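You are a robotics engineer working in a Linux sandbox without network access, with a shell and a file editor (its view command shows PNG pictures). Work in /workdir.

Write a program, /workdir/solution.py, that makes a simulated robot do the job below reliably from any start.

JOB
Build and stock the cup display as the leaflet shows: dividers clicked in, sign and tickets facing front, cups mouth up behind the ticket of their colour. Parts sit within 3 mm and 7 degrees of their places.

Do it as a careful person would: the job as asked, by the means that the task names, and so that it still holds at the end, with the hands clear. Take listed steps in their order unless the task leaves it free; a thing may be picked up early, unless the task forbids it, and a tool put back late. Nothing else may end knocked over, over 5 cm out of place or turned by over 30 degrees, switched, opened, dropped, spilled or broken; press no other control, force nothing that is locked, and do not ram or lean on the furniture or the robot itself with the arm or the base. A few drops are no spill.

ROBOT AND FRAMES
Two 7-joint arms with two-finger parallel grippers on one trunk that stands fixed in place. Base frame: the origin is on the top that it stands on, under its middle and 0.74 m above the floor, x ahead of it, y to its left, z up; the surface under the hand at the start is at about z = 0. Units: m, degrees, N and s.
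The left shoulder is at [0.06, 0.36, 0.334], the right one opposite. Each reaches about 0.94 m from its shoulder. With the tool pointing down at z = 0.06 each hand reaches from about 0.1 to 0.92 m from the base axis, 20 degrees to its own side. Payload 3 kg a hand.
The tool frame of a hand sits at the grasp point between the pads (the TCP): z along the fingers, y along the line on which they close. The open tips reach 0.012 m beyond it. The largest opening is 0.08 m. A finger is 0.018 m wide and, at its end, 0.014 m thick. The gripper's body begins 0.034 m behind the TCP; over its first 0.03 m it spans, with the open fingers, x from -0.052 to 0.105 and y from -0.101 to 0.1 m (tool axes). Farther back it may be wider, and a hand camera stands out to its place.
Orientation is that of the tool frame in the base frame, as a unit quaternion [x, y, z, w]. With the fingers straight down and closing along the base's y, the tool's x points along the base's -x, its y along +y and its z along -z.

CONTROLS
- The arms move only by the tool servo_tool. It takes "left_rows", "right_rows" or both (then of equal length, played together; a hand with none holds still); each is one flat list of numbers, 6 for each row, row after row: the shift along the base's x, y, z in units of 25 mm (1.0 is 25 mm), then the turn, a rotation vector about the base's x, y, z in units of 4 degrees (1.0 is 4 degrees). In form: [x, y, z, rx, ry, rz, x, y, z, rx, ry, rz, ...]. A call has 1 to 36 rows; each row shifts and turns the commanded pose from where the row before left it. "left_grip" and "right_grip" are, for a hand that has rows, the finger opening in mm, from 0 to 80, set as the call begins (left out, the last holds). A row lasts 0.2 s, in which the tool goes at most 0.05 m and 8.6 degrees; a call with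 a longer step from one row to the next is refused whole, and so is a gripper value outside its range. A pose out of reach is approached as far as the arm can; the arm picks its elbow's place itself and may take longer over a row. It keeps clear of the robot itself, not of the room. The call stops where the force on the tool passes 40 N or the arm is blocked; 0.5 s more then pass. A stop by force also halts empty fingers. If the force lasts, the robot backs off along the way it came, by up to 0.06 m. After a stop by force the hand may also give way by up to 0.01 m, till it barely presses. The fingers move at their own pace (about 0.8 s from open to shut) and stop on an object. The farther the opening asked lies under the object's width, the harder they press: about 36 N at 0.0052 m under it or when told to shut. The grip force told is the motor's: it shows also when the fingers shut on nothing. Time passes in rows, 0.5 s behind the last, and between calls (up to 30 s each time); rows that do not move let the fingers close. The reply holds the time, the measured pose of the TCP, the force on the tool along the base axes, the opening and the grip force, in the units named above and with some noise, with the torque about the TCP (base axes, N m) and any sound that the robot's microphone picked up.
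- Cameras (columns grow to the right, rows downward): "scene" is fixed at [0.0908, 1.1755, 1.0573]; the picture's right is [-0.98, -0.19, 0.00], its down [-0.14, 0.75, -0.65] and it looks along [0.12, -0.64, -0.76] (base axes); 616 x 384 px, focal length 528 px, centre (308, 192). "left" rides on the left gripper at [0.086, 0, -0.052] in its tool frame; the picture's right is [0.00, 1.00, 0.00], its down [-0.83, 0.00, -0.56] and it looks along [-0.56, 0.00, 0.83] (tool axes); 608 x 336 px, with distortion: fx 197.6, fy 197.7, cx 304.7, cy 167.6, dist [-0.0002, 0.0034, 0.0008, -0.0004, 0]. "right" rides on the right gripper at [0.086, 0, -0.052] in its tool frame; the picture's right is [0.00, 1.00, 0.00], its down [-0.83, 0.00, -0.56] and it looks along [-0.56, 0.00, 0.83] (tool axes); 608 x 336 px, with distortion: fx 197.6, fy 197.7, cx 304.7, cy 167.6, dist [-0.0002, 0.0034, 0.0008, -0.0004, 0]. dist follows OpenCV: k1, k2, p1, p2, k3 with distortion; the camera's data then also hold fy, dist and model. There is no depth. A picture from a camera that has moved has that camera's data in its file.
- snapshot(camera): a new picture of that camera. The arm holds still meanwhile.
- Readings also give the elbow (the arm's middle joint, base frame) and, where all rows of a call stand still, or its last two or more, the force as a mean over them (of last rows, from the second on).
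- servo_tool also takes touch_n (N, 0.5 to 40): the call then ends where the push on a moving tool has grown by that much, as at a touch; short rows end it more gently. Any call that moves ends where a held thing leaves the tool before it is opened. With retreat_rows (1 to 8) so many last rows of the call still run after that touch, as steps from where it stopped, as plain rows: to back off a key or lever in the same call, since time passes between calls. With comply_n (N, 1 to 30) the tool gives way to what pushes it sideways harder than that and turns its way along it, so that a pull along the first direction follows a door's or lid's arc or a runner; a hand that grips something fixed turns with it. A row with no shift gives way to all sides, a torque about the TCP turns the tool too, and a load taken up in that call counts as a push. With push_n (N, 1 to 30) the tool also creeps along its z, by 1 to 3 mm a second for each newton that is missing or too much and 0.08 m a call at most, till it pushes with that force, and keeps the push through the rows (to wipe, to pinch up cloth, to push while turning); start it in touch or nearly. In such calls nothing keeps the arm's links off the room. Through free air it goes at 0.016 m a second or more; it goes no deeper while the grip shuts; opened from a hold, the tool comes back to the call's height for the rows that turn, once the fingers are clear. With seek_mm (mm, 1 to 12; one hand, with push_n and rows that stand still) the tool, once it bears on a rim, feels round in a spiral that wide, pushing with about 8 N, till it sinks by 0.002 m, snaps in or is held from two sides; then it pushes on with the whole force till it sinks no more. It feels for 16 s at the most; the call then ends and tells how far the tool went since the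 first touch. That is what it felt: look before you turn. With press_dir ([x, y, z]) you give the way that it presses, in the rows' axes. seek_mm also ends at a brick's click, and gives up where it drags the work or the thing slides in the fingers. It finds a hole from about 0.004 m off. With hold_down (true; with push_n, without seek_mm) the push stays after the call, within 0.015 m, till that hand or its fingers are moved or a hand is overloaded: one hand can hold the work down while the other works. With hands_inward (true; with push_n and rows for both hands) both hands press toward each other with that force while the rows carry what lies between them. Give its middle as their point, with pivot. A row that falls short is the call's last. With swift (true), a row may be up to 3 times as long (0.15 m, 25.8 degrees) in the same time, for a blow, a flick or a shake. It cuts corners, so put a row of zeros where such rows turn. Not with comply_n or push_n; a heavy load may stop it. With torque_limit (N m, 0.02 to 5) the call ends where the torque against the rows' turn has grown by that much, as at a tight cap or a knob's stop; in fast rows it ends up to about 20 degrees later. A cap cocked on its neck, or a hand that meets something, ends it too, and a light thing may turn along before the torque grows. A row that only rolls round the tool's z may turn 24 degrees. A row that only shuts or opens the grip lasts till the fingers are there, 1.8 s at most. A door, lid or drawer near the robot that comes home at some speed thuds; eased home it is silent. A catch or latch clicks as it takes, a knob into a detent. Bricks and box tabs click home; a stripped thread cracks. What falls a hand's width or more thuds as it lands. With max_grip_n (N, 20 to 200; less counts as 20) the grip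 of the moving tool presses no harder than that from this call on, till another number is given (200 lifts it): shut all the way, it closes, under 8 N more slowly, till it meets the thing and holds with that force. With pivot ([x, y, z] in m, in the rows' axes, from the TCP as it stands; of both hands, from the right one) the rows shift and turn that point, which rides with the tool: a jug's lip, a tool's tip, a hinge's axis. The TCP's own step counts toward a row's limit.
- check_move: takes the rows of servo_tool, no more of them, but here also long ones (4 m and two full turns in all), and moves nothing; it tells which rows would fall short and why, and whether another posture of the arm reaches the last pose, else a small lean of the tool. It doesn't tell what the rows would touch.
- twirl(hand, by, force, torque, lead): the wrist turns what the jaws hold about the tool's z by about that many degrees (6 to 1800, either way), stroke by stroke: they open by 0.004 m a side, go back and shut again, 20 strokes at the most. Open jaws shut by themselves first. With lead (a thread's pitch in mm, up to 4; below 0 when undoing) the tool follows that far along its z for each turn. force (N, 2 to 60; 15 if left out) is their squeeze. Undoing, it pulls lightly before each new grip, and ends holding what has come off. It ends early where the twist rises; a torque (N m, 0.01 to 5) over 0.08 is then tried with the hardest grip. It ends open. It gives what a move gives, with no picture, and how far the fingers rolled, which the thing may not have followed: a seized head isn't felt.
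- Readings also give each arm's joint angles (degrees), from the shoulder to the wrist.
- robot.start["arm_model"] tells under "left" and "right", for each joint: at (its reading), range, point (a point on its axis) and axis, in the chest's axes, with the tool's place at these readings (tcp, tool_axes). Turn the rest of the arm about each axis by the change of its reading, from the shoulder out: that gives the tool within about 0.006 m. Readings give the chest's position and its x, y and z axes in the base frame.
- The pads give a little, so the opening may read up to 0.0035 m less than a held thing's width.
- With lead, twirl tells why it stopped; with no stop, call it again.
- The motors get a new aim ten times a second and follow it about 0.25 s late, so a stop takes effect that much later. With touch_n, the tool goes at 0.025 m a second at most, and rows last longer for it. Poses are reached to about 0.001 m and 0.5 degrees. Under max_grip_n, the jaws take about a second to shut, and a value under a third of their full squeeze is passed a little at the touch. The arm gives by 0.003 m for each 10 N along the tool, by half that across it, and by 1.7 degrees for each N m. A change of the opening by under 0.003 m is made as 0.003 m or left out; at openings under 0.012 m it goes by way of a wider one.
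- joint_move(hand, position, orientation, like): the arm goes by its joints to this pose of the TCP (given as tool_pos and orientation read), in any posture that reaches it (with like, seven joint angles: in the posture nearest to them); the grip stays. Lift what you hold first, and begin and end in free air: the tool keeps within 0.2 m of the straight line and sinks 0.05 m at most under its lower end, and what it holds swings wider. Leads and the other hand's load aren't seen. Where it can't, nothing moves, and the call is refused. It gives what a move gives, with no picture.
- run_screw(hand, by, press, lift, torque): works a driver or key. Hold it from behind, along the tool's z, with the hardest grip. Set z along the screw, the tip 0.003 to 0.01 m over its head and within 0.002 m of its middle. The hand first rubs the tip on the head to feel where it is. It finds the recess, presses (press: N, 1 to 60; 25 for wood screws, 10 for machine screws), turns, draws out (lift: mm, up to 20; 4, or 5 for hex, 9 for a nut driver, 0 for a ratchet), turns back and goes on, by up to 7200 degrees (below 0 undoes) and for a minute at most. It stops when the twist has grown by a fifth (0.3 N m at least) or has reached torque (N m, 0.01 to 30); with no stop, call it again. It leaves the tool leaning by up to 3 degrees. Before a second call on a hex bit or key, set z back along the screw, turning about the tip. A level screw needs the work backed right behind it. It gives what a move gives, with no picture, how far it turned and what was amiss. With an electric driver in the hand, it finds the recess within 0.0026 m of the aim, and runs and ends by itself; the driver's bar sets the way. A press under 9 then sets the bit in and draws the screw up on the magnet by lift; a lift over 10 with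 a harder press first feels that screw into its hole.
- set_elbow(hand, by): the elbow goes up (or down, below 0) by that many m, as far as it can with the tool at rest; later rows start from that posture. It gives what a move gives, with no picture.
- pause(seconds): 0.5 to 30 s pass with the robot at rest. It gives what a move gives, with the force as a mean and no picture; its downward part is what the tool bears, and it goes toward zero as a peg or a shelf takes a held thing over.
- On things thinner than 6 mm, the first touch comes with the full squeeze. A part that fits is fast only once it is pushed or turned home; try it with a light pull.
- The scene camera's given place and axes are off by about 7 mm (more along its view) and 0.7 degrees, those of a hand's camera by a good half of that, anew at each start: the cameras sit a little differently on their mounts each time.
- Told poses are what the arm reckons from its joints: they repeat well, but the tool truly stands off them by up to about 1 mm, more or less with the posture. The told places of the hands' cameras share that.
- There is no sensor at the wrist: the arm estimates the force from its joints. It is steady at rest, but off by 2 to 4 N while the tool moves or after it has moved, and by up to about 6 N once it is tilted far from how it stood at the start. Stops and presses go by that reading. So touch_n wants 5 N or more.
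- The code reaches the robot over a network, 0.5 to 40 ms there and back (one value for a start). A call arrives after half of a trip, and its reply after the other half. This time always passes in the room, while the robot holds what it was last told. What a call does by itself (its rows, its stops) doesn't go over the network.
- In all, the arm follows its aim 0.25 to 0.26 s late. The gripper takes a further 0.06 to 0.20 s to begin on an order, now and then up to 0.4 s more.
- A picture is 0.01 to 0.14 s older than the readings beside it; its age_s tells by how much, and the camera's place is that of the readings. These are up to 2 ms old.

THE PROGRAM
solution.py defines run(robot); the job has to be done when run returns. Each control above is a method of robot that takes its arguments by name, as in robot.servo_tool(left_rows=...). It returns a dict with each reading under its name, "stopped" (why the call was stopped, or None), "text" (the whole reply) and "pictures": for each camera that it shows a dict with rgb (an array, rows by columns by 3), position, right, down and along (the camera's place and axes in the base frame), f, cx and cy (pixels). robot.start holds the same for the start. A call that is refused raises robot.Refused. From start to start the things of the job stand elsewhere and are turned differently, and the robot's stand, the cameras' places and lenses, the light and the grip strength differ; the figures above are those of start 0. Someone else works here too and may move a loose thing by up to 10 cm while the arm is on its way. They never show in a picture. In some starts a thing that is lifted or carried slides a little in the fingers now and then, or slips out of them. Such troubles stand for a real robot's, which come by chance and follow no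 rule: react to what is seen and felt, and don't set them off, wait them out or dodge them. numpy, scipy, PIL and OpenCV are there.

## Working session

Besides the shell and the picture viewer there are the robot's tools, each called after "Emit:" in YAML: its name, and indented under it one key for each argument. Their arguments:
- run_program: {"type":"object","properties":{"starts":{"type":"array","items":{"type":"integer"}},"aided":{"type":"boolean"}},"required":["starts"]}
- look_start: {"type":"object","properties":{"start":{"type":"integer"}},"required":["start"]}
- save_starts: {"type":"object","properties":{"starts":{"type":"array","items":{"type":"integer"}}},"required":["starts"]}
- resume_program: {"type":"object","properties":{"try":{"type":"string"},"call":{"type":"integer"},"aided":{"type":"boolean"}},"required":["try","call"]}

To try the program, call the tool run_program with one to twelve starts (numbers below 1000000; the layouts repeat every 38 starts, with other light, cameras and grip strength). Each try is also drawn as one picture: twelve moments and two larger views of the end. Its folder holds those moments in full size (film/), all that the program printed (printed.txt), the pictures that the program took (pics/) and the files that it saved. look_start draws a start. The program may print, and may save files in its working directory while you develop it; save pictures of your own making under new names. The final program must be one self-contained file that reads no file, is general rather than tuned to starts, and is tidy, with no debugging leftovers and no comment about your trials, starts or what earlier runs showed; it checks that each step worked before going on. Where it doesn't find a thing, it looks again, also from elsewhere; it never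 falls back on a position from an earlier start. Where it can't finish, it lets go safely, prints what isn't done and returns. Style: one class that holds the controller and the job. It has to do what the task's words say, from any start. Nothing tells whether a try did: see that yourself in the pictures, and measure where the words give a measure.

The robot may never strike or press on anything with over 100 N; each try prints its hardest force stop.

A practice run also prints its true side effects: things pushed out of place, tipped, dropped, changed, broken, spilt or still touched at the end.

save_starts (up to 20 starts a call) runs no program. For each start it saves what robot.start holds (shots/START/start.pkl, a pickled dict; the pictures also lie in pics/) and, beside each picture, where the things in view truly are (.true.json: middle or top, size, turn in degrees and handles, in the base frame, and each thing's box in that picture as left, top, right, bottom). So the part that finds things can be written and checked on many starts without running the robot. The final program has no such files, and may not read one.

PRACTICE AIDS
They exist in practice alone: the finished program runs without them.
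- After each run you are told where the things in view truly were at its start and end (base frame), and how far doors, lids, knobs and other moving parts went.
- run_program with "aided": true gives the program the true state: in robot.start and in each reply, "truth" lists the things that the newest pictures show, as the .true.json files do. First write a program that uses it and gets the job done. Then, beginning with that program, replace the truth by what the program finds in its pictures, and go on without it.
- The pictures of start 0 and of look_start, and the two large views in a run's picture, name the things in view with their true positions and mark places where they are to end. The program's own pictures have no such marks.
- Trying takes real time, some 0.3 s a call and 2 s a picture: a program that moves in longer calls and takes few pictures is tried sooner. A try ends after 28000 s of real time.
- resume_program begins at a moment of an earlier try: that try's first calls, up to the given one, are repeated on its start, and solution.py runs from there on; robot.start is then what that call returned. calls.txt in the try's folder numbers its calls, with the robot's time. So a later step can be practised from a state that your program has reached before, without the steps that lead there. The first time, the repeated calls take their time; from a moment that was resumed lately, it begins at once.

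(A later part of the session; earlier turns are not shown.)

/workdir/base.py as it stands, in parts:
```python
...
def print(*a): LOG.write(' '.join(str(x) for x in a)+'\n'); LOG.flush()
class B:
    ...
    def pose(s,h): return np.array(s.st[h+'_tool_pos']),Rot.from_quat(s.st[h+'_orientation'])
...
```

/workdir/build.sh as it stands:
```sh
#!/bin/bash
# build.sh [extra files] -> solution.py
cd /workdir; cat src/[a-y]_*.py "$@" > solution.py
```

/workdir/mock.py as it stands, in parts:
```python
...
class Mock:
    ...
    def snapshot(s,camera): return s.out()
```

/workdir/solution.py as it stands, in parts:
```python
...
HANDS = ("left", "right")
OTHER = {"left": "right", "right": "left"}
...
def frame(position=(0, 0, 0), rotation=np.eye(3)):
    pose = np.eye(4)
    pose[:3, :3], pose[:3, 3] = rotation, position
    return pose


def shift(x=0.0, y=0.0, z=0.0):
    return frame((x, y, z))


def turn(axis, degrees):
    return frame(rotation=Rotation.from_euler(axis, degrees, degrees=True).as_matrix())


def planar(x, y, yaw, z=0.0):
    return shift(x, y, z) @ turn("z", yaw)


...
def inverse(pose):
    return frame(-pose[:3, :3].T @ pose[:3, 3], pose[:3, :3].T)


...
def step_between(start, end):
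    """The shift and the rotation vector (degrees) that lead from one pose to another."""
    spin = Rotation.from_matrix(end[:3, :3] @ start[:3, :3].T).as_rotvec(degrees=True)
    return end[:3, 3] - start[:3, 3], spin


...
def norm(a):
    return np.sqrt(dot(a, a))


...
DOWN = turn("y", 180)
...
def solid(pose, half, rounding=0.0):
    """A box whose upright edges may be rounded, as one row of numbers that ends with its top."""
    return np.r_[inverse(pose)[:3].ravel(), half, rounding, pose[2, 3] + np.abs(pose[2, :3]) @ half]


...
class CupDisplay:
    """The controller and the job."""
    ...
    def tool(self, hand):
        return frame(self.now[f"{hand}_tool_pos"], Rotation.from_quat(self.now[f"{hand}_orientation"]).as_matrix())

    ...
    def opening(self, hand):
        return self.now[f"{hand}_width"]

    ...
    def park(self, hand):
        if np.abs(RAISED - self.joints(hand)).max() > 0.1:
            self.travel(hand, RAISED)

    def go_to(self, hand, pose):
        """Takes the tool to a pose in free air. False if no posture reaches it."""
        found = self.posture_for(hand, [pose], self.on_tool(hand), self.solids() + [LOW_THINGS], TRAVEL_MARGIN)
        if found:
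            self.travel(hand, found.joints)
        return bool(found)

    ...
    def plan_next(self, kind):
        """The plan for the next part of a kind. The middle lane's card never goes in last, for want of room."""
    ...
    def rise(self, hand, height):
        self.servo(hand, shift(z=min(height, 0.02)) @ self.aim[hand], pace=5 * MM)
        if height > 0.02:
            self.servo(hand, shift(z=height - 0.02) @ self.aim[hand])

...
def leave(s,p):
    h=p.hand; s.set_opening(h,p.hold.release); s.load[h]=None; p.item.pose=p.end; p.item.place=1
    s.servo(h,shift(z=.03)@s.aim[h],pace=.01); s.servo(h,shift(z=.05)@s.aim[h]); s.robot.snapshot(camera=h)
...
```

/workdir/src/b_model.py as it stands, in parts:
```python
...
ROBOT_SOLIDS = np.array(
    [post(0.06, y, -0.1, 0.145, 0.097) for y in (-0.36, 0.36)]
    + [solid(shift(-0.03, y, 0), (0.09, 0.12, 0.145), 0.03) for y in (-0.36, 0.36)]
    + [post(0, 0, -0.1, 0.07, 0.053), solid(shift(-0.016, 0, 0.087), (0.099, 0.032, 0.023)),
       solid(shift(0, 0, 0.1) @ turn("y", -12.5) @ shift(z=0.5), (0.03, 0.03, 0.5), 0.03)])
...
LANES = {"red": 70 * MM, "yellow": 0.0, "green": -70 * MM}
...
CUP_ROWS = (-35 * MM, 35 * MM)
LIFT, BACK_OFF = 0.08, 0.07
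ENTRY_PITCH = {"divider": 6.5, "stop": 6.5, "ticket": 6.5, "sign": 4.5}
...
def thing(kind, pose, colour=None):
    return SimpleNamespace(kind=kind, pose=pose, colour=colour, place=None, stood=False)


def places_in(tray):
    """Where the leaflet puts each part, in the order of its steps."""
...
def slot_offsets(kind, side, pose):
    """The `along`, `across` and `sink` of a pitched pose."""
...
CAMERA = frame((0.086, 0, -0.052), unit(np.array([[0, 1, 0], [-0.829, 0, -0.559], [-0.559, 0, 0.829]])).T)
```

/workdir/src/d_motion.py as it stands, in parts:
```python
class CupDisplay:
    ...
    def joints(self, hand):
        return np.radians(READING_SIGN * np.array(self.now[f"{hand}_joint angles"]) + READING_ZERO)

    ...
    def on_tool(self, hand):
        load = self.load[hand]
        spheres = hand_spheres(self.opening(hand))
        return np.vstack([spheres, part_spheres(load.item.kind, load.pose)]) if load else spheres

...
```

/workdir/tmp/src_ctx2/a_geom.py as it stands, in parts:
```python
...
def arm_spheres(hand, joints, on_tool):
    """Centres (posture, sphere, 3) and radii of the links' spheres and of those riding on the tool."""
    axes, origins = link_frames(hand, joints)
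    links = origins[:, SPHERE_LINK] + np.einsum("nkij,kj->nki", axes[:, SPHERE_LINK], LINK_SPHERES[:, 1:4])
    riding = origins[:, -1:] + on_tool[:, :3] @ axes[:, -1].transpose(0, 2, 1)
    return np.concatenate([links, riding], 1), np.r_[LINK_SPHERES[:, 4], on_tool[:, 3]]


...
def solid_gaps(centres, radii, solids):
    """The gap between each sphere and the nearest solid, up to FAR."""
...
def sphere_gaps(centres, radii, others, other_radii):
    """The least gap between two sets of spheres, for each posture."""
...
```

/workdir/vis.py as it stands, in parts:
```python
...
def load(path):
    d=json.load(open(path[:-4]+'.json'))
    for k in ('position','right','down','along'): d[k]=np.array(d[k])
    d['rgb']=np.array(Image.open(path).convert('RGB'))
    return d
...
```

View /workdir/tmp/m.png

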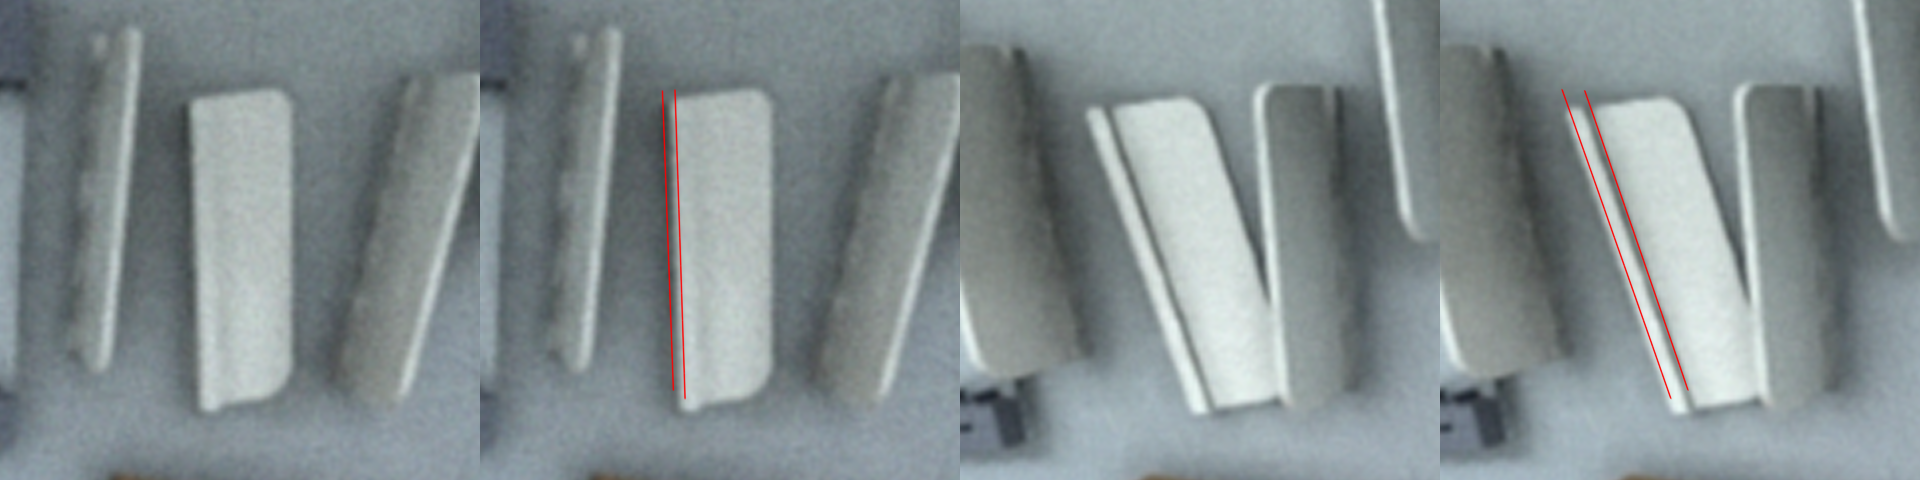

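```bash
cd /workdir && cat > src/g_job.py <<'E'

    # ------------------------------------------------------------ the job

    def do_step(self, kind):
        setbacks = 0
        while any(place.kind == kind and not place.item for place in self.places):
            try:
                self.carry_out(self.plan_next(kind))
            except RuntimeError as setback:
                print(f"Trying again: {setback}.")
                setbacks += 1
                if setbacks > 3:
                    raise
                self.recover()

    def run(self):
        self.survey()
        for kind in SIZE_ORDER:
            self.do_step(kind)
        for hand in HANDS:
            self.park(hand)
E
sed -i 's/^LIFT, BACK_OFF/SIZE_ORDER = ("divider", "stop", "ticket", "cup", "sign")\nLIFT, BACK_OFF/' src/b_model.py
cat > dev.py <<'E'


# ======== development only
import time as _time, pickle as _pickle, traceback as _tb
np.set_printoptions(suppress=True,linewidth=200)
_LOG=None
def log(*a):
    global _LOG
    if _LOG is None: _LOG=open('log.txt','w')
    _LOG.write(' '.join(str(x) for x in a)+'\n'); _LOG.flush()
def mm(v): return (np.asarray(v)*1000).round(1)
def extra(s): return [l[:90] for l in s.now['text'].split('\n') if not l.startswith(('left_','right_','time_s','chest','left joints','right joints','stop'))]
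def show(s,h,tag=''):
    d,r=step_between(s.aim[h],s.tool(h))
    log(tag,h[0],mm(s.tool(h)[:3,3]),'e',mm(d),r.round(1),'F',np.round(s.now[h+'_ft_force']).astype(int),'w',mm(s.opening(h)),(s.now['stopped'] or '')[:110],extra(s) or '')
def truth_of(reply):
    T=reply.get('truth',[]); return T['things'] if isinstance(T,dict) else T
def truth_things(T):
    out=[]
    for t in T:
        n=t['name'];c=t['centre'];col=next((k for k in LANES if k in n),None); it=None
        if 'divider' in n: it=thing('divider',planar(c[0],c[1],t['yaw']+90,c[2])@turn('x',t['tilt']*(t['tilt']>45)))
        elif 'front stop' in n: it=thing('stop',planar(c[0],c[1],t['yaw']+180,c[2]))
        elif 'price ticket' in n: it=thing('ticket',planar(c[0],c[1],t['yaw']+180,c[2]),col)
        elif n=='header sign': it=thing('sign',planar(c[0],c[1],t['yaw']+180,c[2]))
        elif n.startswith('small') and n.endswith('cup'): it=thing('cup',planar(c[0],c[1],0,c[2]),col)
        if it: it.raw=(t['yaw'],t['tilt']); out.append(it)
    return out
def hdesc(h):
    z=h.pose[:3,2]
    return f"w{h.width*1000:.0f} lean{np.degrees(np.arccos(-z[2])):.0f} at{mm(h.pose[:3,3]).astype(int).tolist()} op{h.opening*1000:.0f}".replace(', ',',')
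def desc(p):
    if not p: return None
    return f"{p.item.kind} {p.item.colour or ''} {mm(p.item.pose[:2,3])} {p.hand[0]} {hdesc(p.hold)}"+(f" -> {hdesc(p.leave.hold)}" if p.meeting else '')+f" to {mm(p.leave.end[:2,3])} side{p.leave.side} c{p.cost:.1f}"
def camera_pose(position,azimuth,lean):
    return frame(position)@turn('z',azimuth)@turn('y',34-lean)@DOWN@shift(*-CAMERA[:3,3])
def trace():
    "log every low servo call"
    old=CupDisplay.servo
    def servo(s,hand,*poses,**k):
        r=old(s,hand,*poses,**k); c=getattr(s,'ctx',None)
        if c:
            end,side=c; L=s.load[hand]; P=inverse(end)@s.tool(hand)@L.pose
            log('   ',mm(slot_offsets(L.item.kind,side,P)),'rot',Rotation.from_matrix(P[:3,:3]).as_rotvec(degrees=True).round(1),'F',(end[:3,:3].T@s.now[hand+'_ft_force']).round().astype(int),'w',mm(s.opening(hand)),'seek' if 'seek_mm' in k else '',(s.now['stopped'] or '')[29:60],[e for e in extra(s) if 'heard' in e] or '')
        elif s.now['stopped'] or extra(s): show(s,hand,'  !')
        return r
    CupDisplay.servo=servo
    ins=CupDisplay.insert
    def insert(s,hand,end,side):
        s.ctx=(end,side)
        try: return ins(s,hand,end,side)
        finally: s.ctx=None
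    CupDisplay.insert=insert
    co=CupDisplay.carry_out
    def carry_out(s,p):
        log(f"[{s.now['time_s']:.0f}s {_time.time()-T0:.0f}r]",desc(p)); return co(s,p)
    CupDisplay.carry_out=carry_out
T0=_time.time()
E
cat > aided.py <<'E'
def snap(s,h):
    s.now=s.robot.snapshot(camera=h); return truth_things(truth_of(s.now))
def nearest(seen,item,pos):
    c=[t for t in seen if t.kind==item.kind and t.colour==item.colour]
    return min(c,key=lambda t:norm(t.pose[:3,3]-pos),default=None)
def gather(s,y):
    seen=[]
    for dy in (.3,0,-.3):
        h='left' if y+dy>0 else 'right'; s.park(OTHER[h])
        if s.go_to(h,camera_pose((.25,y+dy,.36),0,14)):
            for t in snap(s,h):
                if not any(o.kind==t.kind and norm(o.pose[:3,3]-t.pose[:3,3])<.004 for o in seen): seen.append(t)
    return seen
def survey(s):
    things=truth_things(truth_of(s.robot.start))
    c=sorted((t for t in things if t.kind=='cup' and t.colour=='green'),key=lambda t:t.pose[0,3])[0]
    y=.33+round((c.pose[1,3]-.148)/.05)*.05; s.y=y
    s.tray=thing('tray',planar(.302,y,0)); s.places=places_in(s.tray.pose); s.things=things+[s.tray]
    s.fixtures+=[solid(shift(.72,y-.05,0),(.14,.3,.27))]
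    s.park('left'); s.park('right'); s.things=gather(s,y)+[s.tray]; log('tray',y,'things',len(s.things))
def look_again(s,h,item):
    t=nearest(snap(s,h),item,item.pose[:3,3])
    if not t: log('  not in truth'); return
    d=t.pose[:3,3]-item.pose[:3,3]
    if norm(d)>.004: log('  MOVED',mm(d),t.raw); raise RuntimeError('moved')
    item.pose[:3,3]=t.pose[:3,3]
def check_hold(s,h):
    L=s.load[h]; P=s.tool(h)@L.pose; t=nearest(snap(s,h),L.item,P[:3,3])
    if t:
        d=P[:3,:3].T@(t.pose[:3,3]-P[:3,3]); log('  held',mm(d),t.raw,'tilt %.0f'%np.degrees(np.arccos(P[2,2])),'w',mm(s.opening(h)),'SLID' if norm(d)>.002 else '')
def check_placed(s,h,item):
    t=nearest(snap(s,h),item,item.pose[:3,3])
    if t:
        d=t.pose[:3,3]-item.pose[:3,3]; log('  placed',mm(d),t.raw,'BAD' if norm(d)>.0025 else '')
def recover(s):
    log('  RECOVER',_tb.format_exc().splitlines()[-1])
    for h in HANDS:
        s.rise(h,.06)
        if s.load[h]: raise SystemExit
    seen=gather(s,s.y); done=[t for t in s.things if t.place]
    s.things=done+[s.tray]+[t for t in seen if not any(o.kind==t.kind and norm(o.pose[:3,3]-t.pose[:3,3])<.006 for o in done)]
    for t in s.things:
        if not t.place and t.kind!='tray' and (t.raw[1]>5): log('   fallen',t.kind,mm(t.pose[:3,3]),t.raw)
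for f in (survey,look_again,check_hold,check_placed,recover): setattr(CupDisplay,f.__name__,f)
trace()
def run(robot):
    s=CupDisplay(robot); s.survey()
    for kind in SIZE_ORDER:
        try: s.do_step(kind)
        except RuntimeError as e: log('GIVE UP',kind,e)
        except SystemExit: return
    log('end',s.now['time_s'],round(_time.time()-T0))
E
cat > plantest.py <<'E'
import sys,json,time; sys.path.insert(0,'/workdir')
from solution import *
import solution as S, mock
def load_truth(k):
    T={}
    for c in ['scene','left','right']:
        for t in json.load(open(f'/workdir/shots/{k}/pics/000_{c}.true.json'))['things']: T[(t['name'],tuple(t['centre']))]=t
    return list(T.values())
def tray_y(things):
    c=sorted((t for t in things if t.kind=='cup' and t.colour=='green'),key=lambda t:t.pose[0,3])[0]
    return .33+round((c.pose[1,3]-.148)/.05)*.05
verbose='-v' in sys.argv
for k in [int(a) for a in sys.argv[1:] if a!='-v']:
    m=mock.Mock(S,k); s=CupDisplay(m); s.things=truth_things(load_truth(k)); y=tray_y(s.things)
    s.tray=thing('tray',planar(.302,y,0)); s.things.append(s.tray); s.places=places_in(s.tray.pose); s.park('left'); s.park('right'); t0=time.time()
    s.fixtures+=[solid(shift(.72,y-.05,0),(.14,.3,.27))]
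    out=[]
    for kind in SIZE_ORDER:
        o=[]
        while any(t.kind==kind and not t.place for t in s.things):
            try: p=s.plan_next(kind)
            except RuntimeError as e:
                o.append('FAIL'); s.things=[t for t in s.things if t.kind!=kind or t.place]; break
            if verbose: print(desc(p),round(time.time()-t0))
            p.item.pose=p.leave.end
            if any(p.place is q for q in s.places): p.place.item=p.item; p.item.place=p.place; o.append(('H' if p.meeting else '')+('e' if p.leave.hold.drop else '')+'%.1f'%p.cost)
            else: p.item.stood=True; o.append('stand')
        for q in s.places:
            if q.kind==kind and not q.item: q.item=thing(kind,q.pose,q.colour); q.item.place=q; s.things.append(q.item)
        out.append(kind[0]+':'+','.join(o))
    print(k,'y%.2f'%y,' '.join(out),'t',round(time.time()-t0),flush=True)
E
./build.sh dev.py; cd tmp; OMP_NUM_THREADS=1 timeout 500 python3 ../plantest.py 1 -v
```

```text
divider  [288. 541.] l w4 lean24 at[25,0,14] op20 to [302. 435.] side1 c1.8 2
divider  [221. 487.] l w4 lean36 at[25,0,14] op20 to [302. 295.] side1 c2.3 5
divider  [266. 600.] l w46 lean96 at[-45,9,-1] op60 -> w4 lean0 at[25,0,14] op20 to [302. 365.] side1 c1.1 6
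stop  [159. 107.] r w5 lean0 at[0,0,18] op21 to [226. 260.] side-1 c0.8 13
stop  [232.  -8.] r w5 lean0 at[0,0,18] op21 to [312. 330.] side0 c1.1 15
stop  [196.  50.] r w52 lean20 at[0,0,24] op64 to [226. 330.] side1 c2.6 19
stop  [312. 330.] l w52 lean30 at[0,-4,24] op64 to [226. 400.] side-1 c7.6 21
ticket yellow [191. -34.] r w5 lean0 at[0,0,13] op21 to [312. 330.] side0 c1.5 24
ticket yellow [312. 330.] r w52 lean10 at[0,0,17] op64 to [204. 330.] side-1 c2.4 26
ticket green [119.  81.] r w5 lean12 at[10,0,13] op21 to [312. 330.] side0 c2.4 29
ticket green [312. 330.] r w52 lean0 at[0,0,17] op64 to [204. 260.] side-1 c1.8 30
ticket red [155.  24.] r w52 lean20 at[0,0,17] op64 to [204. 400.] side-1 c3.2 31
cup red [350.  60.] r w58 lean15 at[0,0,31] op72 to [267. 400.] side0 c1.8 32
cup yellow [317. -59.] r w58 lean0 at[0,0,30] op72 to [267. 330.] side0 c1.9 32
cup green [350. 148.] r w58 lean0 at[0,0,30] op72 to [267. 260.] side0 c1.4 33
cup yellow [448. 215.] r w58 lean0 at[0,0,30] op72 to [337. 330.] side0 c1.2 33
cup green [512. 117.] r w58 lean0 at[0,0,30] op72 to [337. 260.] side0 c1.6 33
sign  [429. 627.] l w4 lean0 at[-70,0,60] op20 to [383. 330.] side-1 c1.5 34
1 y0.33 d:1.8,2.3,H1.1 s:0.8,stand,e2.6,e7.6 t:stand,e2.4,stand,e1.8,e3.2 c:1.8,1.9,1.4,1.2,1.6,FAIL s:1.5 t 34
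```

```bash
cd /workdir && sed -i 's/solid(shift(.72,y-.05,0),(.14,.3,.27))/solid(shift(.68,y+.1,0),(.1,.24,.27))/' aided.py plantest.py && ./build.sh dev.py aided.py
```

```text
(no output)
```

Emit:
run_program:
  starts: [1]
  aided: true

```text
start 1: the program crashed; ended at 6 s after 4 calls; force stops 0; side effects: none; picture: runs/020_start1/film.png
truly, at the start (base frame, m): front stop middle [0.159, 0.107, 0.03], turned -58.0 degrees; red price ticket middle [0.155, 0.024, 0.023], turned -58.0 degrees; small red cup middle [0.35, 0.06, 0.03], turned -90.0 degrees; small red cup middle [0.554, 0.011, 0.03], turned -121.0 degrees; front stop middle [0.196, 0.05, 0.03], turned -58.0 degrees; yellow price ticket middle [0.191, -0.034, 0.023], turned -58.0 degrees; small yellow cup middle [0.317, -0.059, 0.03], turned -81.0 degrees; small yellow cup middle [0.448, 0.215, 0.03], turned -93.0 degrees; front stop middle [0.232, -0.008, 0.03], turned -58.0 degrees; green price ticket middle [0.119, 0.081, 0.023], turned -58.0 degrees; small green cup middle [0.35, 0.148, 0.03], turned -40.0 degrees; small green cup middle [0.512, 0.117, 0.03], turned -55.0 degrees; header sign middle [0.429, 0.627, 0.08], turned -78.0 degrees; lane divider middle [0.221, 0.487, 0.023], turned -90.0 degrees; lane divider middle [0.288, 0.541, 0.023], turned -89.0 degrees; lane divider middle [0.266, 0.6, 0.004], turned 86.0 degrees
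truly, at the end (base frame, m): front stop middle [0.159, 0.107, 0.03], turned -58.0 degrees; red price ticket middle [0.155, 0.024, 0.023], turned -58.0 degrees; small red cup middle [0.35, 0.06, 0.03], turned -90.0 degrees; small red cup middle [0.554, 0.011, 0.03], turned -121.0 degrees; front stop middle [0.196, 0.05, 0.03], turned -58.0 degrees; yellow price ticket middle [0.191, -0.034, 0.023], turned -58.0 degrees; small yellow cup middle [0.317, -0.059, 0.03], turned -81.0 degrees; small yellow cup middle [0.448, 0.215, 0.03], turned -93.0 degrees; front stop middle [0.232, -0.008, 0.03], turned -58.0 degrees; green price ticket middle [0.119, 0.081, 0.023], turned -58.0 degrees; small green cup middle [0.35, 0.148, 0.03], turned -40.0 degrees; small green cup middle [0.512, 0.117, 0.03], turned -55.0 degrees; header sign middle [0.429, 0.627, 0.08], turned -78.0 degrees; lane divider middle [0.221, 0.487, 0.023], turned -90.0 degrees; lane divider middle [0.288, 0.541, 0.023], turned -89.0 degrees; lane divider middle [0.266, 0.6, 0.004], turned 86.0 degrees
Traceback (most recent call last):
  File "solution.py", line 994, in run
    s=CupDisplay(robot); s.survey()
                         ~~~~~~~~^^
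  File "solution.py", line 967, in survey
    s.park('left'); s.park('right'); s.things=gather(s,y)+[s.tray]; log('tray',y,'things',len(s.things))
                                              ~~~~~~^^^^^
  File "solution.py", line 956, in gather
    h='left' if y+dy>0 else 'right'; s.park(OTHER[h])
                                     ~~~~~~^^^^^^^^^^
  File "solution.py", line 624, in park
    if np.abs(RAISED - self.joints(hand)).max() > 0.1:
                       ~~~~~~~~~~~^^^^^^
  File "solution.py", line 450, in joints
    return np.radians(READING_SIGN * np.array(self.now[f"{hand}_joint angles"]) + READING_ZERO)
                                              ~~~~~~~~^^^^^^^^^^^^^^^^^^^^^^^^
KeyError: 'right_joint angles'
```

```bash
cd /workdir && sed -i 's/    s.now=s.robot.snapshot(camera=h); return truth_things(truth_of(s.now))/    r=s.robot.snapshot(camera=h); return truth_things(truth_of(r))/' aided.py && ./build.sh dev.py aided.py
```

```text
(no output)
```

Emit:
run_program:
  starts: [1]
  aided: true

```text
start 1: the program ran to its end; ended at 409 s after 255 calls; force stops 0; side effects: cups ticket yellow is still touched; picture: runs/021_start1/film.png
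truly, at the start (base frame, m): front stop middle [0.159, 0.107, 0.03], turned -58.0 degrees; red price ticket middle [0.155, 0.024, 0.023], turned -58.0 degrees; small red cup middle [0.35, 0.06, 0.03], turned -90.0 degrees; small red cup middle [0.554, 0.011, 0.03], turned -121.0 degrees; front stop middle [0.196, 0.05, 0.03], turned -58.0 degrees; yellow price ticket middle [0.191, -0.034, 0.023], turned -58.0 degrees; small yellow cup middle [0.317, -0.059, 0.03], turned -81.0 degrees; small yellow cup middle [0.448, 0.215, 0.03], turned -93.0 degrees; front stop middle [0.232, -0.008, 0.03], turned -58.0 degrees; green price ticket middle [0.119, 0.081, 0.023], turned -58.0 degrees; small green cup middle [0.35, 0.148, 0.03], turned -40.0 degrees; small green cup middle [0.512, 0.117, 0.03], turned -55.0 degrees; header sign middle [0.429, 0.627, 0.08], turned -78.0 degrees; lane divider middle [0.221, 0.487, 0.023], turned -90.0 degrees; lane divider middle [0.288, 0.541, 0.023], turned -89.0 degrees; lane divider middle [0.266, 0.6, 0.004], turned 86.0 degrees
truly, at the end (base frame, m): front stop middle [0.226, 0.26, 0.031], turned -90.0 degrees; red price ticket middle [0.155, 0.024, 0.023], turned -58.0 degrees; small red cup middle [0.35, 0.06, 0.03], turned -90.0 degrees; small red cup middle [0.554, 0.011, 0.03], turned -121.0 degrees; front stop middle [0.227, 0.401, 0.031], turned 90.0 degrees; yellow price ticket middle [0.204, 0.328, 0.138], turned -90.0 degrees; small yellow cup middle [0.317, -0.059, 0.03], turned -81.0 degrees; small yellow cup middle [0.448, 0.215, 0.03], turned -93.0 degrees; front stop middle [0.227, 0.33, 0.031], turned -90.0 degrees; green price ticket middle [0.118, 0.081, 0.023], turned -58.0 degrees; small green cup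 middle [0.35, 0.148, 0.03], turned -40.0 degrees; small green cup middle [0.512, 0.117, 0.03], turned -55.0 degrees; header sign middle [0.429, 0.627, 0.08], turned -78.0 degrees; lane divider middle [0.303, 0.365, 0.029], turned -90.0 degrees; lane divider middle [0.303, 0.435, 0.029], turned -90.0 degrees; lane divider middle [0.303, 0.295, 0.029], turned 90.0 degrees
Trying again: no way to bring a divider to its place.
Trying again: no way to bring a divider to its place.
Trying again: no way to bring a divider to its place.
Trying again: no way to bring a divider to its place.
Trying again: the ticket met something above its slot.
```

```bash
cd /workdir && cut -c1-170 $(ls -d runs/* | tail -1)/log.txt | head -150
```

```text
tray 0.33 things 17
[11s 14r] divider  [288. 541.] l w4 lean24 at[25,0,14] op20 to [302. 435.] side1 c1.9
  held [ 0.3 -0.2  0.2] (-90.0, 7) tilt 6 w 3.5 
    [ -3.5  -0.3 -19.4] rot [0.1 6.6 0.1] F [ 1 -1  1] w 3.5   
    [-4.   0.3  4.3] rot [0.1 6.6 0.1] F [ 1 -1  0] w 3.5   
    [-4.8  0.2  4.5] rot [0.1 6.6 0.1] F [ 2 -1  0] w 3.5   
    [0.4 0.5 4.2] rot [ 0.1  6.6 -0. ] F [ 0 -1  0] w 3.5   the force on the tool changed  
    [ 0.3 -0.1  4. ] rot [ 0.1  0.2 -0. ] F [1 0 1] w 3.5   
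    [ 0.4  0.1 12.1] rot [ 0.1  0.2 -0. ] F [ 2 -1  2] w 3.5   the force on the tool changed  
    [ 0.5  0.1 12.9] rot [-0.1 -0.1 -0.1] F [-2 -2 20] w 3.5   ['heard: snap']
    [ 0.6  0.1 12.7] rot [-0.1 -0.2 -0.1] F [ 2 -2  2] w 3.5   
  placed [1. 0. 0.] (-90.0, 0) 
[46s 56r] divider  [221. 487.] l w4 lean36 at[25,0,14] op20 to [302. 365.] side1 c2.1
  held [ 0.5 -0.1  0. ] (-90.0, 7) tilt 7 w 3.5 
    [ -3.8   0.4 -19.9] rot [ 0.1  6.6 -0. ] F [ 2 -2  2] w 3.5   
    [-3.8  0.5  3.7] rot [ 0.1  6.6 -0. ] F [ 3 -2  2] w 3.5   
    [-3.8  0.4  3.6] rot [ 0.1  6.6 -0. ] F [ 3 -2  2] w 3.5   
    [0.5 0.3 2.9] rot [ 0.1  6.6 -0. ] F [ 2 -1  2] w 3.5   the force on the tool changed  
    [0.3 0.1 3.7] rot [-0.   0.2 -0.1] F [ 0 -1  2] w 3.5   
    [ 0.4  0.4 12.4] rot [0.  0.2 0. ] F [ 0 -1  3] w 3.5   the force on the tool changed  
    [-0.   0.3 13.5] rot [ 0.1  0.1 -0. ] F [-10  -2  31] w 3.5   ['heard: snap']
    [-0.1  0.3 13.4] rot [ 0.1  0.1 -0. ] F [-2 -2  3] w 3.5   
  placed [1. 0. 0.] (-90.0, 0) 
[85s 92r] divider  [266. 600.] l w46 lean96 at[-45,9,-1] op60 -> w4 lean0 at[25,0,14] op20 to [302. 295.] side1 c1.0
  held [-0.5  0.3 -1.1] (90.0, 7) tilt 7 w 3.4 
    [ -3.4   0.  -20.2] rot [0.1 6.7 0.1] F [-1  0  2] w 3.4   
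    [-3.8 -0.1  3.9] rot [0.1 6.7 0.1] F [0 0 2] w 3.4   
    [-5.   0.2  2.7] rot [0.1 6.7 0.1] F [1 0 1] w 3.4   
    [ 1.9 -0.1  3.9] rot [0.1 6.7 0.1] F [-2  0  1] w 3.4  ): the force on the tool change 
    [ 1.8 -0.6  3. ] rot [-0.2  0.  -0.2] F [-4 -1  1] w 3.4   
    [ 1.9 -0.  10.4] rot [-0.1  0.  -0.2] F [-2  0  2] w 3.4  : the force on the tool changed 
    [ 1.9  0.5 11.1] rot [ 0.1  0.3 -0.1] F [-2 -2 11] w 3.4   
    [ 1.8  0.9 11.4] rot [ 0.2  0.5 -0.1] F [-4 -5 16] w 3.4   
    [ 1.5  0.8 11.8] rot [0.3 0.  0.1] F [-6 -8 18] w 3.4   ['heard: snap']
    [ 1.5  0.7 11.6] rot [ 0.2 -0.1  0.1] F [-1  2  2] w 3.4   
  placed [ 1. -0.  0.] (90.0, 0) 
  RECOVER RuntimeError: no way to bring a divider to its place
  RECOVER RuntimeError: no way to bring a divider to its place
  RECOVER RuntimeError: no way to bring a divider to its place
GIVE UP divider no way to bring a divider to its place
[196s 193r] stop  [159. 107.] r w5 lean0 at[0,0,18] op21 to [226. 260.] side-1 c0.8
  held [ 0.3  0.8 -0.5] (-90.0, 7) tilt 7 w 4.5 
    [ -3.4  -0.4 -19.8] rot [-0.2 -6.5  0. ] F [0 0 1] w 4.5   
    [-3.7 -0.7  4.6] rot [-0.3 -6.5  0. ] F [ 0 -1  2] w 4.5   
    [-3.6 -0.7  4.6] rot [-0.3 -6.5  0. ] F [ 0 -1  2] w 4.5   
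    [-0.2 -0.7  4.1] rot [-0.2 -6.6 -0.2] F [2 0 1] w 4.5  : the force on the tool changed 
    [-0.3 -0.6  4.1] rot [ 0.2  0.  -0.2] F [ 2 -1  1] w 4.5   
    [-0.5 -1.1 12.8] rot [0.1 0.1 0. ] F [ 0 -1  2] w 4.5  : the force on the tool changed 
  placed [0. 0. 0.] (-90.0, 0) 
[238s 232r] stop  [232.  -8.] r w5 lean0 at[0,0,18] op21 to [312. 330.] side0 c0.6
  held [-0.5 -0.4 -0. ] (-180.0, 0) tilt 0 w 4.5 
  placed [0. 0. 0.] (180.0, 0) 
[265s 259r] stop  [312. 330.] r w52 lean20 at[0,0,24] op64 to [226. 330.] side1 c2.1
  held [0.  0.  0.1] (-91.0, 7) tilt 7 w 51.2 
    [ -3.7   0.3 -19.7] rot [-0.   6.7  0.3] F [1 0 3] w 51.2   
    [-4.2 -0.7  4.1] rot [-0.3  6.6  0.1] F [ 1 -3  2] w 51.2   
    [-4.3 -0.7  4.1] rot [-0.2  6.7  0.1] F [ 1 -2  2] w 51.2   
    [ 1.4 -0.7  4.3] rot [-0.   6.7  0.1] F [ 0 -1  0] w 51.2  ): the force on the tool change 
    [ 1.5 -0.7  2.7] rot [ 0.3 -0.1  0.1] F [-1  0  0] w 51.2   
    [ 1.2 -0.9  6.1] rot [ 0.3 -0.1  0.1] F [0 0 1] w 51.2   
  placed [1. 0. 0.] (-90.0, 0) 
[301s 293r] stop  [196.  50.] l w52 lean30 at[0,0,24] op64 to [226. 400.] side-1 c5.4
  held [-0.7 -1.2  0.4] (90.0, 6) tilt 7 w 51.2 
    [ -3.7  -0.3 -20. ] rot [ 0.  -6.6  0.1] F [1 1 1] w 51.2   
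    [-3.7 -0.   1.5] rot [-0.1 -6.3  0.1] F [0 1 1] w 51.2  : the force on the tool changed 
    [-4.9  1.5  8.1] rot [ 0.1 -8.2  0.1] F [1 1 2] w 51.2 seek : it sank and bears again, or i 
    [-4.6  1.8  3.8] rot [-0.1 -6.3 -0.1] F [0 1 0] w 51.2   
    [0.9 1.6 4.1] rot [-0.1 -6.5 -0.2] F [2 1 1] w 51.2   the force on the tool changed  
    [0.9 1.8 3.5] rot [-0.1  0.1  0.1] F [2 2 2] w 51.2   
    [0.5 1.4 6.6] rot [-0.1  0.3  0.2] F [1 3 2] w 51.2   
  placed [1. 1. 0.] (90.0, 0) 
[350s 339r] ticket yellow [191. -34.] r w5 lean0 at[0,0,13] op21 to [312. 330.] side0 c1.5
  held [-1.2  0.1 -0.5] (-180.0, 0) tilt 0 w 4.2 
  placed [-1.  0.  0.] (180.0, 0) 
[385s 369r] ticket yellow [312. 330.] r w52 lean10 at[0,0,17] op64 to [204. 330.] side-1 c1.9
  held [-0.3 -0.1  0.3] (-90.0, 6) tilt 7 w 51.2 
    [ -5.5   0.5 -38.7] rot [-0.1 -6.5 -0.1] F [0 1 1] w 51.2   
  RECOVER RuntimeError: the ticket met something above its slot
```

```bash
cd /workdir && tail -n 8 runs/021_start1/calls.txt; cat > ex12.py <<'E'
def run(robot):
    s=CupDisplay(robot); log(robot.start['text'][:1500]); log(np.degrees(s.joints('right')).round(),np.degrees(s.joints('left')).round())
    h='right'; s.servo(h,shift(z=-.06)@s.aim[h],touch_n=12); log(s.now['text'][:1500]); log([k for k in s.now]); log(np.degrees(s.joints('right')).round())
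    c,r=arm_spheres(h,s.joints(h),s.on_tool(h)); o,ro=arm_spheres('left',s.joints('left'),s.on_tool('left'))
    log(sphere_gaps(c,r,o[0],ro),solid_gaps(c[:,10:],r[10:],ROBOT_SOLIDS).min())
E
./build.sh dev.py ex12.py
```

```text
247 401.2 s joint_move
248 402.1 s joint_move
249 402.1 s snapshot
250 404.1 s servo_tool
251 405.6 s servo_tool
252 406.6 s servo_tool
253 408.1 s servo_tool
254 409.0 s servo_tool
```

Emit:
resume_program:
  try: "021_start1"
  call: 250

```text
start 1: the program ran to its end; ended at 405 s after 1 calls; force stops 0; side effects: cups ticket yellow is still touched; picture: runs/022_start1/film.png
truly, at the start (base frame, m): front stop middle [0.159, 0.107, 0.03], turned -58.0 degrees; red price ticket middle [0.155, 0.024, 0.023], turned -58.0 degrees; small red cup middle [0.35, 0.06, 0.03], turned -90.0 degrees; small red cup middle [0.554, 0.011, 0.03], turned -121.0 degrees; front stop middle [0.196, 0.05, 0.03], turned -58.0 degrees; yellow price ticket middle [0.191, -0.034, 0.023], turned -58.0 degrees; small yellow cup middle [0.317, -0.059, 0.03], turned -81.0 degrees; small yellow cup middle [0.448, 0.215, 0.03], turned -93.0 degrees; front stop middle [0.232, -0.008, 0.03], turned -58.0 degrees; green price ticket middle [0.119, 0.081, 0.023], turned -58.0 degrees; small green cup middle [0.35, 0.148, 0.03], turned -40.0 degrees; small green cup middle [0.512, 0.117, 0.03], turned -55.0 degrees; header sign middle [0.429, 0.627, 0.08], turned -78.0 degrees; lane divider middle [0.221, 0.487, 0.023], turned -90.0 degrees; lane divider middle [0.288, 0.541, 0.023], turned -89.0 degrees; lane divider middle [0.266, 0.6, 0.004], turned 86.0 degrees
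truly, at the end (base frame, m): front stop middle [0.226, 0.26, 0.031], turned -90.0 degrees; red price ticket middle [0.155, 0.024, 0.023], turned -58.0 degrees; small red cup middle [0.35, 0.06, 0.03], turned -90.0 degrees; small red cup middle [0.554, 0.011, 0.03], turned -121.0 degrees; front stop middle [0.227, 0.401, 0.031], turned 90.0 degrees; yellow price ticket middle [0.203, 0.328, 0.078], turned -90.0 degrees; small yellow cup middle [0.317, -0.059, 0.03], turned -81.0 degrees; small yellow cup middle [0.448, 0.215, 0.03], turned -93.0 degrees; front stop middle [0.227, 0.33, 0.031], turned -90.0 degrees; green price ticket middle [0.118, 0.081, 0.023], turned -58.0 degrees; small green cup middle [0.35, 0.148, 0.03], turned -40.0 degrees; small green cup middle [0.512, 0.117, 0.03], turned -55.0 degrees; header sign middle [0.429, 0.627, 0.08], turned -78.0 degrees; lane divider middle [0.303, 0.365, 0.029], turned -90.0 degrees; lane divider middle [0.303, 0.435, 0.029], turned -90.0 degrees; lane divider middle [0.303, 0.295, 0.029], turned 90.0 degrees
```

```bash
cd /workdir; cat $(ls -d runs/* | tail -1)/log.txt | cut -c1-500 | grep -v "^left_\|^chest"
```

```text
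time_s: 404.8
right_tool_pos: [0.2034, 0.3266, 0.095]
right_orientation: [0.995, 0.004, -0.087, -0.058]
right_ft_force: [0.3, 0.4, 1.2]
right_wrist_torque: [-0.09, 0.03, -0.06]
right_width: 0.0512
right_grasp_force: 41.9
right_joint angles: [37.7, 55.7, 47.0, 92.0, -36.5, 46.5, -86.0]
right_elbow: [0.255, -0.133, 0.4651]
right hand out of reach, approached as far as the arm can: row 2 (row 2: the arm would meet the robot's body; short by 0.019 m and 0.0 degrees)
right joints allow a turn about the tool's z of: [50.0, -20.0]
[ 38.  56.  47. -92. -36. 134. -41.] [   0.  -25.   -0. -115.   -0.   90.   45.]
time_s: 405.5
right_tool_pos: [0.2036, 0.3265, 0.0951]
right_orientation: [0.995, 0.004, -0.087, -0.057]
right_ft_force: [0.3, 0.5, 1.2]
right_wrist_torque: [-0.1, 0.04, -0.05]
right_width: 0.0512
right_grasp_force: 42.3
right_joint angles: [37.6, 55.7, 47.0, 92.0, -36.5, 46.5, -86.0]
right_elbow: [0.255, -0.1332, 0.4661]
right hand out of reach, approached as far as the arm can: row 1 (row 1: the arm would meet the robot's body; short by 0.03 m and 0.0 degrees)
right joints allow a turn about the tool's z of: [50.0, -20.0]
['stopped', 'text', 'time_s', 'left_tool_pos', 'left_orientation', 'left_ft_force', 'left_wrist_torque', 'left_width', 'left_grasp_force', 'left_joint angles', 'left_elbow', 'right_tool_pos', 'right_orientation', 'right_ft_force', 'right_wrist_torque', 'right_width', 'right_grasp_force', 'right_joint angles', 'right_elbow', 'right hand out of reach, approached as far as the arm can', "right joints allow a turn about the tool's z of", 'chest position', 'chest axes', 'pictures']
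[ 38.  56.  47. -92. -36. 134. -41.]
[0.02492927] 0.004867112696170807
```

```bash
cd /workdir && cat > ex12.py <<'E'
import re
def probe(s,h,poses):
    rows=[];last=s.aim[h]
    for p in poses:
        m,r=step_between(last,p); rows+=list(m/.025)+list(r/4); last=p
    return s.robot.check_move(**{h+'_rows':[float(x) for x in rows]})['text']
def run(robot):
    s=CupDisplay(robot); h='right'; out=[]
    first=True
    for yaw,lean in ((180,0),(180,10),(180,20),(180,30),(90,0),(135,0),(0,0)):
        for y in (.26,.33,.36,.40):
            for z in (.045,.09,.14):
                R=turn('y',lean)@turn('z',yaw)@DOWN
                a=shift(.33,y,z)@R; b=shift(.05,y,z)@R
                t=probe(s,h,[shift(.1)@s.aim[h],shift(.33,y,.15)@R,a,b])
                if first: log(t); first=False
                m=re.findall(r'row (\d+): ([^;]*); short by ([\d.]+) m',t)
                out.append((yaw,lean,y,z,m))
                log(yaw,lean,y,z,m if not m or m[0][0]!='4' else (m[0][1][-14:],round(.05+float(m[0][2]),3)))
    _pickle.dump(out,open('probe.pkl','wb'))
E
./build.sh dev.py ex12.py
```

```text
(no output)
```

Emit:
resume_program:
  try: "021_start1"
  call: 250

```text
start 1: the program ran to its end; ended at 405 s after 84 calls; force stops 0; side effects: cups ticket yellow is still touched; picture: runs/023_start1/film.png
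truly, at the start (base frame, m): front stop middle [0.159, 0.107, 0.03], turned -58.0 degrees; red price ticket middle [0.155, 0.024, 0.023], turned -58.0 degrees; small red cup middle [0.35, 0.06, 0.03], turned -90.0 degrees; small red cup middle [0.554, 0.011, 0.03], turned -121.0 degrees; front stop middle [0.196, 0.05, 0.03], turned -58.0 degrees; yellow price ticket middle [0.191, -0.034, 0.023], turned -58.0 degrees; small yellow cup middle [0.317, -0.059, 0.03], turned -81.0 degrees; small yellow cup middle [0.448, 0.215, 0.03], turned -93.0 degrees; front stop middle [0.232, -0.008, 0.03], turned -58.0 degrees; green price ticket middle [0.119, 0.081, 0.023], turned -58.0 degrees; small green cup middle [0.35, 0.148, 0.03], turned -40.0 degrees; small green cup middle [0.512, 0.117, 0.03], turned -55.0 degrees; header sign middle [0.429, 0.627, 0.08], turned -78.0 degrees; lane divider middle [0.221, 0.487, 0.023], turned -90.0 degrees; lane divider middle [0.288, 0.541, 0.023], turned -89.0 degrees; lane divider middle [0.266, 0.6, 0.004], turned 86.0 degrees
truly, at the end (base frame, m): front stop middle [0.226, 0.26, 0.031], turned -90.0 degrees; red price ticket middle [0.155, 0.024, 0.023], turned -58.0 degrees; small red cup middle [0.35, 0.06, 0.03], turned -90.0 degrees; small red cup middle [0.554, 0.011, 0.03], turned -121.0 degrees; front stop middle [0.227, 0.401, 0.031], turned 90.0 degrees; yellow price ticket middle [0.203, 0.328, 0.078], turned -90.0 degrees; small yellow cup middle [0.317, -0.059, 0.03], turned -81.0 degrees; small yellow cup middle [0.448, 0.215, 0.03], turned -93.0 degrees; front stop middle [0.227, 0.33, 0.031], turned -90.0 degrees; green price ticket middle [0.118, 0.081, 0.023], turned -58.0 degrees; small green cup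 middle [0.35, 0.148, 0.03], turned -40.0 degrees; small green cup middle [0.512, 0.117, 0.03], turned -55.0 degrees; header sign middle [0.429, 0.627, 0.08], turned -78.0 degrees; lane divider middle [0.303, 0.365, 0.029], turned -90.0 degrees; lane divider middle [0.303, 0.435, 0.029], turned -90.0 degrees; lane divider middle [0.303, 0.295, 0.029], turned 90.0 degrees
```

```bash
cd /workdir; cat $(ls -d runs/* | tail -1)/log.txt | cut -c1-300 | head -100
```

```text
right hand would fall short: row 4 (row 4: the arm would meet the robot's body; short by 0.141 m and 0.0 degrees; no clear posture reaches the last pose from here)
180 0 0.26 0.045 ("e robot's body", 0.191)
180 0 0.26 0.09 ("e robot's body", 0.183)
180 0 0.26 0.14 (' the other arm', 0.17)
180 0 0.33 0.045 ("e robot's body", 0.215)
180 0 0.33 0.09 (' the other arm', 0.224)
180 0 0.33 0.14 (' the other arm', 0.213)
180 0 0.36 0.045 ("e robot's body", 0.215)
180 0 0.36 0.09 (' the other arm', 0.225)
180 0 0.36 0.14 (' the other arm', 0.237)
180 0 0.4 0.045 [('3', 'the arm is stretched', '0.024')]
180 0 0.4 0.09 (' the other arm', 0.272)
180 0 0.4 0.14 (' the other arm', 0.272)
180 10 0.26 0.045 ("e robot's body", 0.174)
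180 10 0.26 0.09 ("e robot's body", 0.174)
180 10 0.26 0.14 ("e robot's body", 0.156)
180 10 0.33 0.045 ("e robot's body", 0.206)
180 10 0.33 0.09 ("e robot's body", 0.206)
180 10 0.33 0.14 (' the other arm', 0.178)
180 10 0.36 0.045 ("e robot's body", 0.206)
180 10 0.36 0.09 (' the other arm', 0.209)
180 10 0.36 0.14 (' the other arm', 0.202)
180 10 0.4 0.045 [('2', 'the arm is stretched', '0.013')]
180 10 0.4 0.09 [('2', 'the arm is stretched', '0.013')]
180 10 0.4 0.14 [('2', 'the arm is stretched', '0.013')]
180 20 0.26 0.045 ("e robot's body", 0.167)
180 20 0.26 0.09 ("e robot's body", 0.167)
180 20 0.26 0.14 ("e robot's body", 0.159)
180 20 0.33 0.045 ("e robot's body", 0.196)
180 20 0.33 0.09 ("e robot's body", 0.196)
180 20 0.33 0.14 (' the other arm', 0.178)
180 20 0.36 0.045 ("e robot's body", 0.196)
180 20 0.36 0.09 ("e robot's body", 0.196)
180 20 0.36 0.14 (' the other arm', 0.184)
180 20 0.4 0.045 [('2', 'the arm is stretched', '0.023')]
180 20 0.4 0.09 [('2', 'the arm is stretched', '0.023')]
180 20 0.4 0.14 [('2', 'the arm is stretched', '0.023')]
180 30 0.26 0.045 ("e robot's body", 0.159)
180 30 0.26 0.09 ("e robot's body", 0.159)
180 30 0.26 0.14 ("e robot's body", 0.159)
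180 30 0.33 0.045 ("e robot's body", 0.184)
180 30 0.33 0.09 ("e robot's body", 0.177)
180 30 0.33 0.14 ("e robot's body", 0.177)
180 30 0.36 0.045 [('2', 'the arm is stretched', '0.006')]
180 30 0.36 0.09 [('2', 'the arm is stretched', '0.006')]
180 30 0.36 0.14 [('2', 'the arm is stretched', '0.006')]
180 30 0.4 0.045 [('2', 'the arm is stretched', '0.032')]
180 30 0.4 0.09 [('2', 'the arm is stretched', '0.032')]
180 30 0.4 0.14 [('2', 'the arm is stretched', '0.032')]
90 0 0.26 0.045 ("e robot's body", 0.222)
90 0 0.26 0.09 ("e robot's body", 0.222)
90 0 0.26 0.14 (' the other arm', 0.187)
90 0 0.33 0.045 ("e robot's body", 0.263)
90 0 0.33 0.09 ("e robot's body", 0.263)
90 0 0.33 0.14 (' the other arm', 0.237)
90 0 0.36 0.045 ("e robot's body", 0.266)
90 0 0.36 0.09 ("e robot's body", 0.263)
90 0 0.36 0.14 (' the other arm', 0.237)
90 0 0.4 0.045 [('3', 'the arm is stretched', '0.024')]
90 0 0.4 0.09 (' the other arm', 0.264)
90 0 0.4 0.14 (' the other arm', 0.269)
135 0 0.26 0.045 ("e robot's body", 0.183)
135 0 0.26 0.09 ("e robot's body", 0.183)
135 0 0.26 0.14 (' the other arm', 0.168)
135 0 0.33 0.045 ("e robot's body", 0.21)
135 0 0.33 0.09 ("e robot's body", 0.213)
135 0 0.33 0.14 (' the other arm', 0.213)
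135 0 0.36 0.045 ("e robot's body", 0.229)
135 0 0.36 0.09 (' the other arm', 0.244)
135 0 0.36 0.14 (' the other arm', 0.235)
135 0 0.4 0.045 [('3', 'the arm is stretched', '0.024')]
135 0 0.4 0.09 (' the other arm', 0.269)
135 0 0.4 0.14 (' the other arm', 0.272)
0 0 0.26 0.045 [('2', 'joint 7 at its end (1 is at the shoulder)', '0.026')]
0 0 0.26 0.09 [('2', 'joint 7 at its end (1 is at the shoulder)', '0.026')]
0 0 0.26 0.14 [('2', 'joint 7 at its end (1 is at the shoulder)', '0.026')]
0 0 0.33 0.045 [('2', 'joint 7 at its end (1 is at the shoulder)', '0.019')]
0 0 0.33 0.09 [('2', 'joint 7 at its end (1 is at the shoulder)', '0.019')]
0 0 0.33 0.14 [('2', 'joint 7 at its end (1 is at the shoulder)', '0.019')]
0 0 0.36 0.045 [('2', 'joint 7 at its end (1 is at the shoulder)', '0.023')]
0 0 0.36 0.09 [('2', 'joint 7 at its end (1 is at the shoulder)', '0.023')]
0 0 0.36 0.14 [('2', 'joint 7 at its end (1 is at the shoulder)', '0.023')]
0 0 0.4 0.045 [('2', 'joint 7 at its end (1 is at the shoulder)', '0.034')]
0 0 0.4 0.09 [('2', 'joint 7 at its end (1 is at the shoulder)', '0.034')]
0 0 0.4 0.14 [('2', 'joint 7 at its end (1 is at the shoulder)', '0.034')]
```

```bash
cd /workdir && sed -i 's/post(0.06, y, -0.1, 0.145, 0.097)/post(0.06, y, -0.1, 0.16, 0.103)/' src/b_model.py && ./build.sh dev.py && cd tmp && OMP_NUM_THREADS=1 python3 -m cProfile -s tottime ../plantest.py 1 | head -24 | cut -c1-150; nproc; python3 -c "
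import numpy; numpy.show_config()" | grep -i -A3 '"blas"' | head
```

```text
1 y0.33 d:1.8,2.3,H1.1 s:0.9,stand,e2.6,FAIL t:stand,e3.4,stand,e1.9,e3.2 c:1.8,1.9,1.4,1.8,1.2,1.1 s:1.5 t 47
         40708021 function calls (40690296 primitive calls) in 47.050 seconds

   Ordered by: internal time

   ncalls  tottime  percall  cumtime  percall filename:lineno(function)
    40673   12.960    0.000   15.454    0.000 solution.py:225(solid_gaps)
    58420    6.612    0.000   10.765    0.000 solution.py:128(link_frames)
   612936    2.164    0.000    2.531    0.000 shape_base.py:380(stack)
   248982    2.085    0.000    3.040    0.000 _index_tricks_impl.py:344(__getitem__)
     7442    1.732    0.000   13.086    0.002 solution.py:199(follow)
   423980    1.421    0.000    1.421    0.000 {method 'reduce' of 'numpy.ufunc' objects}
     3592    1.045    0.000    2.598    0.001 solution.py:165(postures)
   652935    0.858    0.000    1.170    0.000 _twodim_base_impl.py:176(eye)
   161554    0.837    0.000    6.055    0.000 solution.py:329(solids_of)
    55170    0.813    0.000    2.300    0.000 numeric.py:1556(cross)
    31805    0.778    0.000    1.387    0.000 solution.py:246(sphere_gaps)
   217180    0.605    0.000    1.158    0.000 solution.py:46(inverse)
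    37217    0.583    0.000    1.132    0.000 numeric.py:2373(isclose)
  2044662    0.570    0.000    0.570    0.000 {built-in method numpy.array}
   217179    0.563    0.000    4.450    0.000 solution.py:216(solid)
   754135    0.553    0.000    0.553    0.000 {method 'searchsorted' of 'numpy.ndarray' objects}
   520081    0.510    0.000    1.379    0.000 solution.py:24(frame)
   331020    0.510    0.000    0.799    0.000 numeric.py:1420(normalize_axis_tuple)
2
    "blas": {
      "name": "scipy-openblas",
      "found": true,
      "version": "0.3.30",
numpy/__config__.py:155: UserWarning: Install `pyyaml` for better output
  warnings.warn("Install `pyyaml` for better output", stacklevel=1)
```

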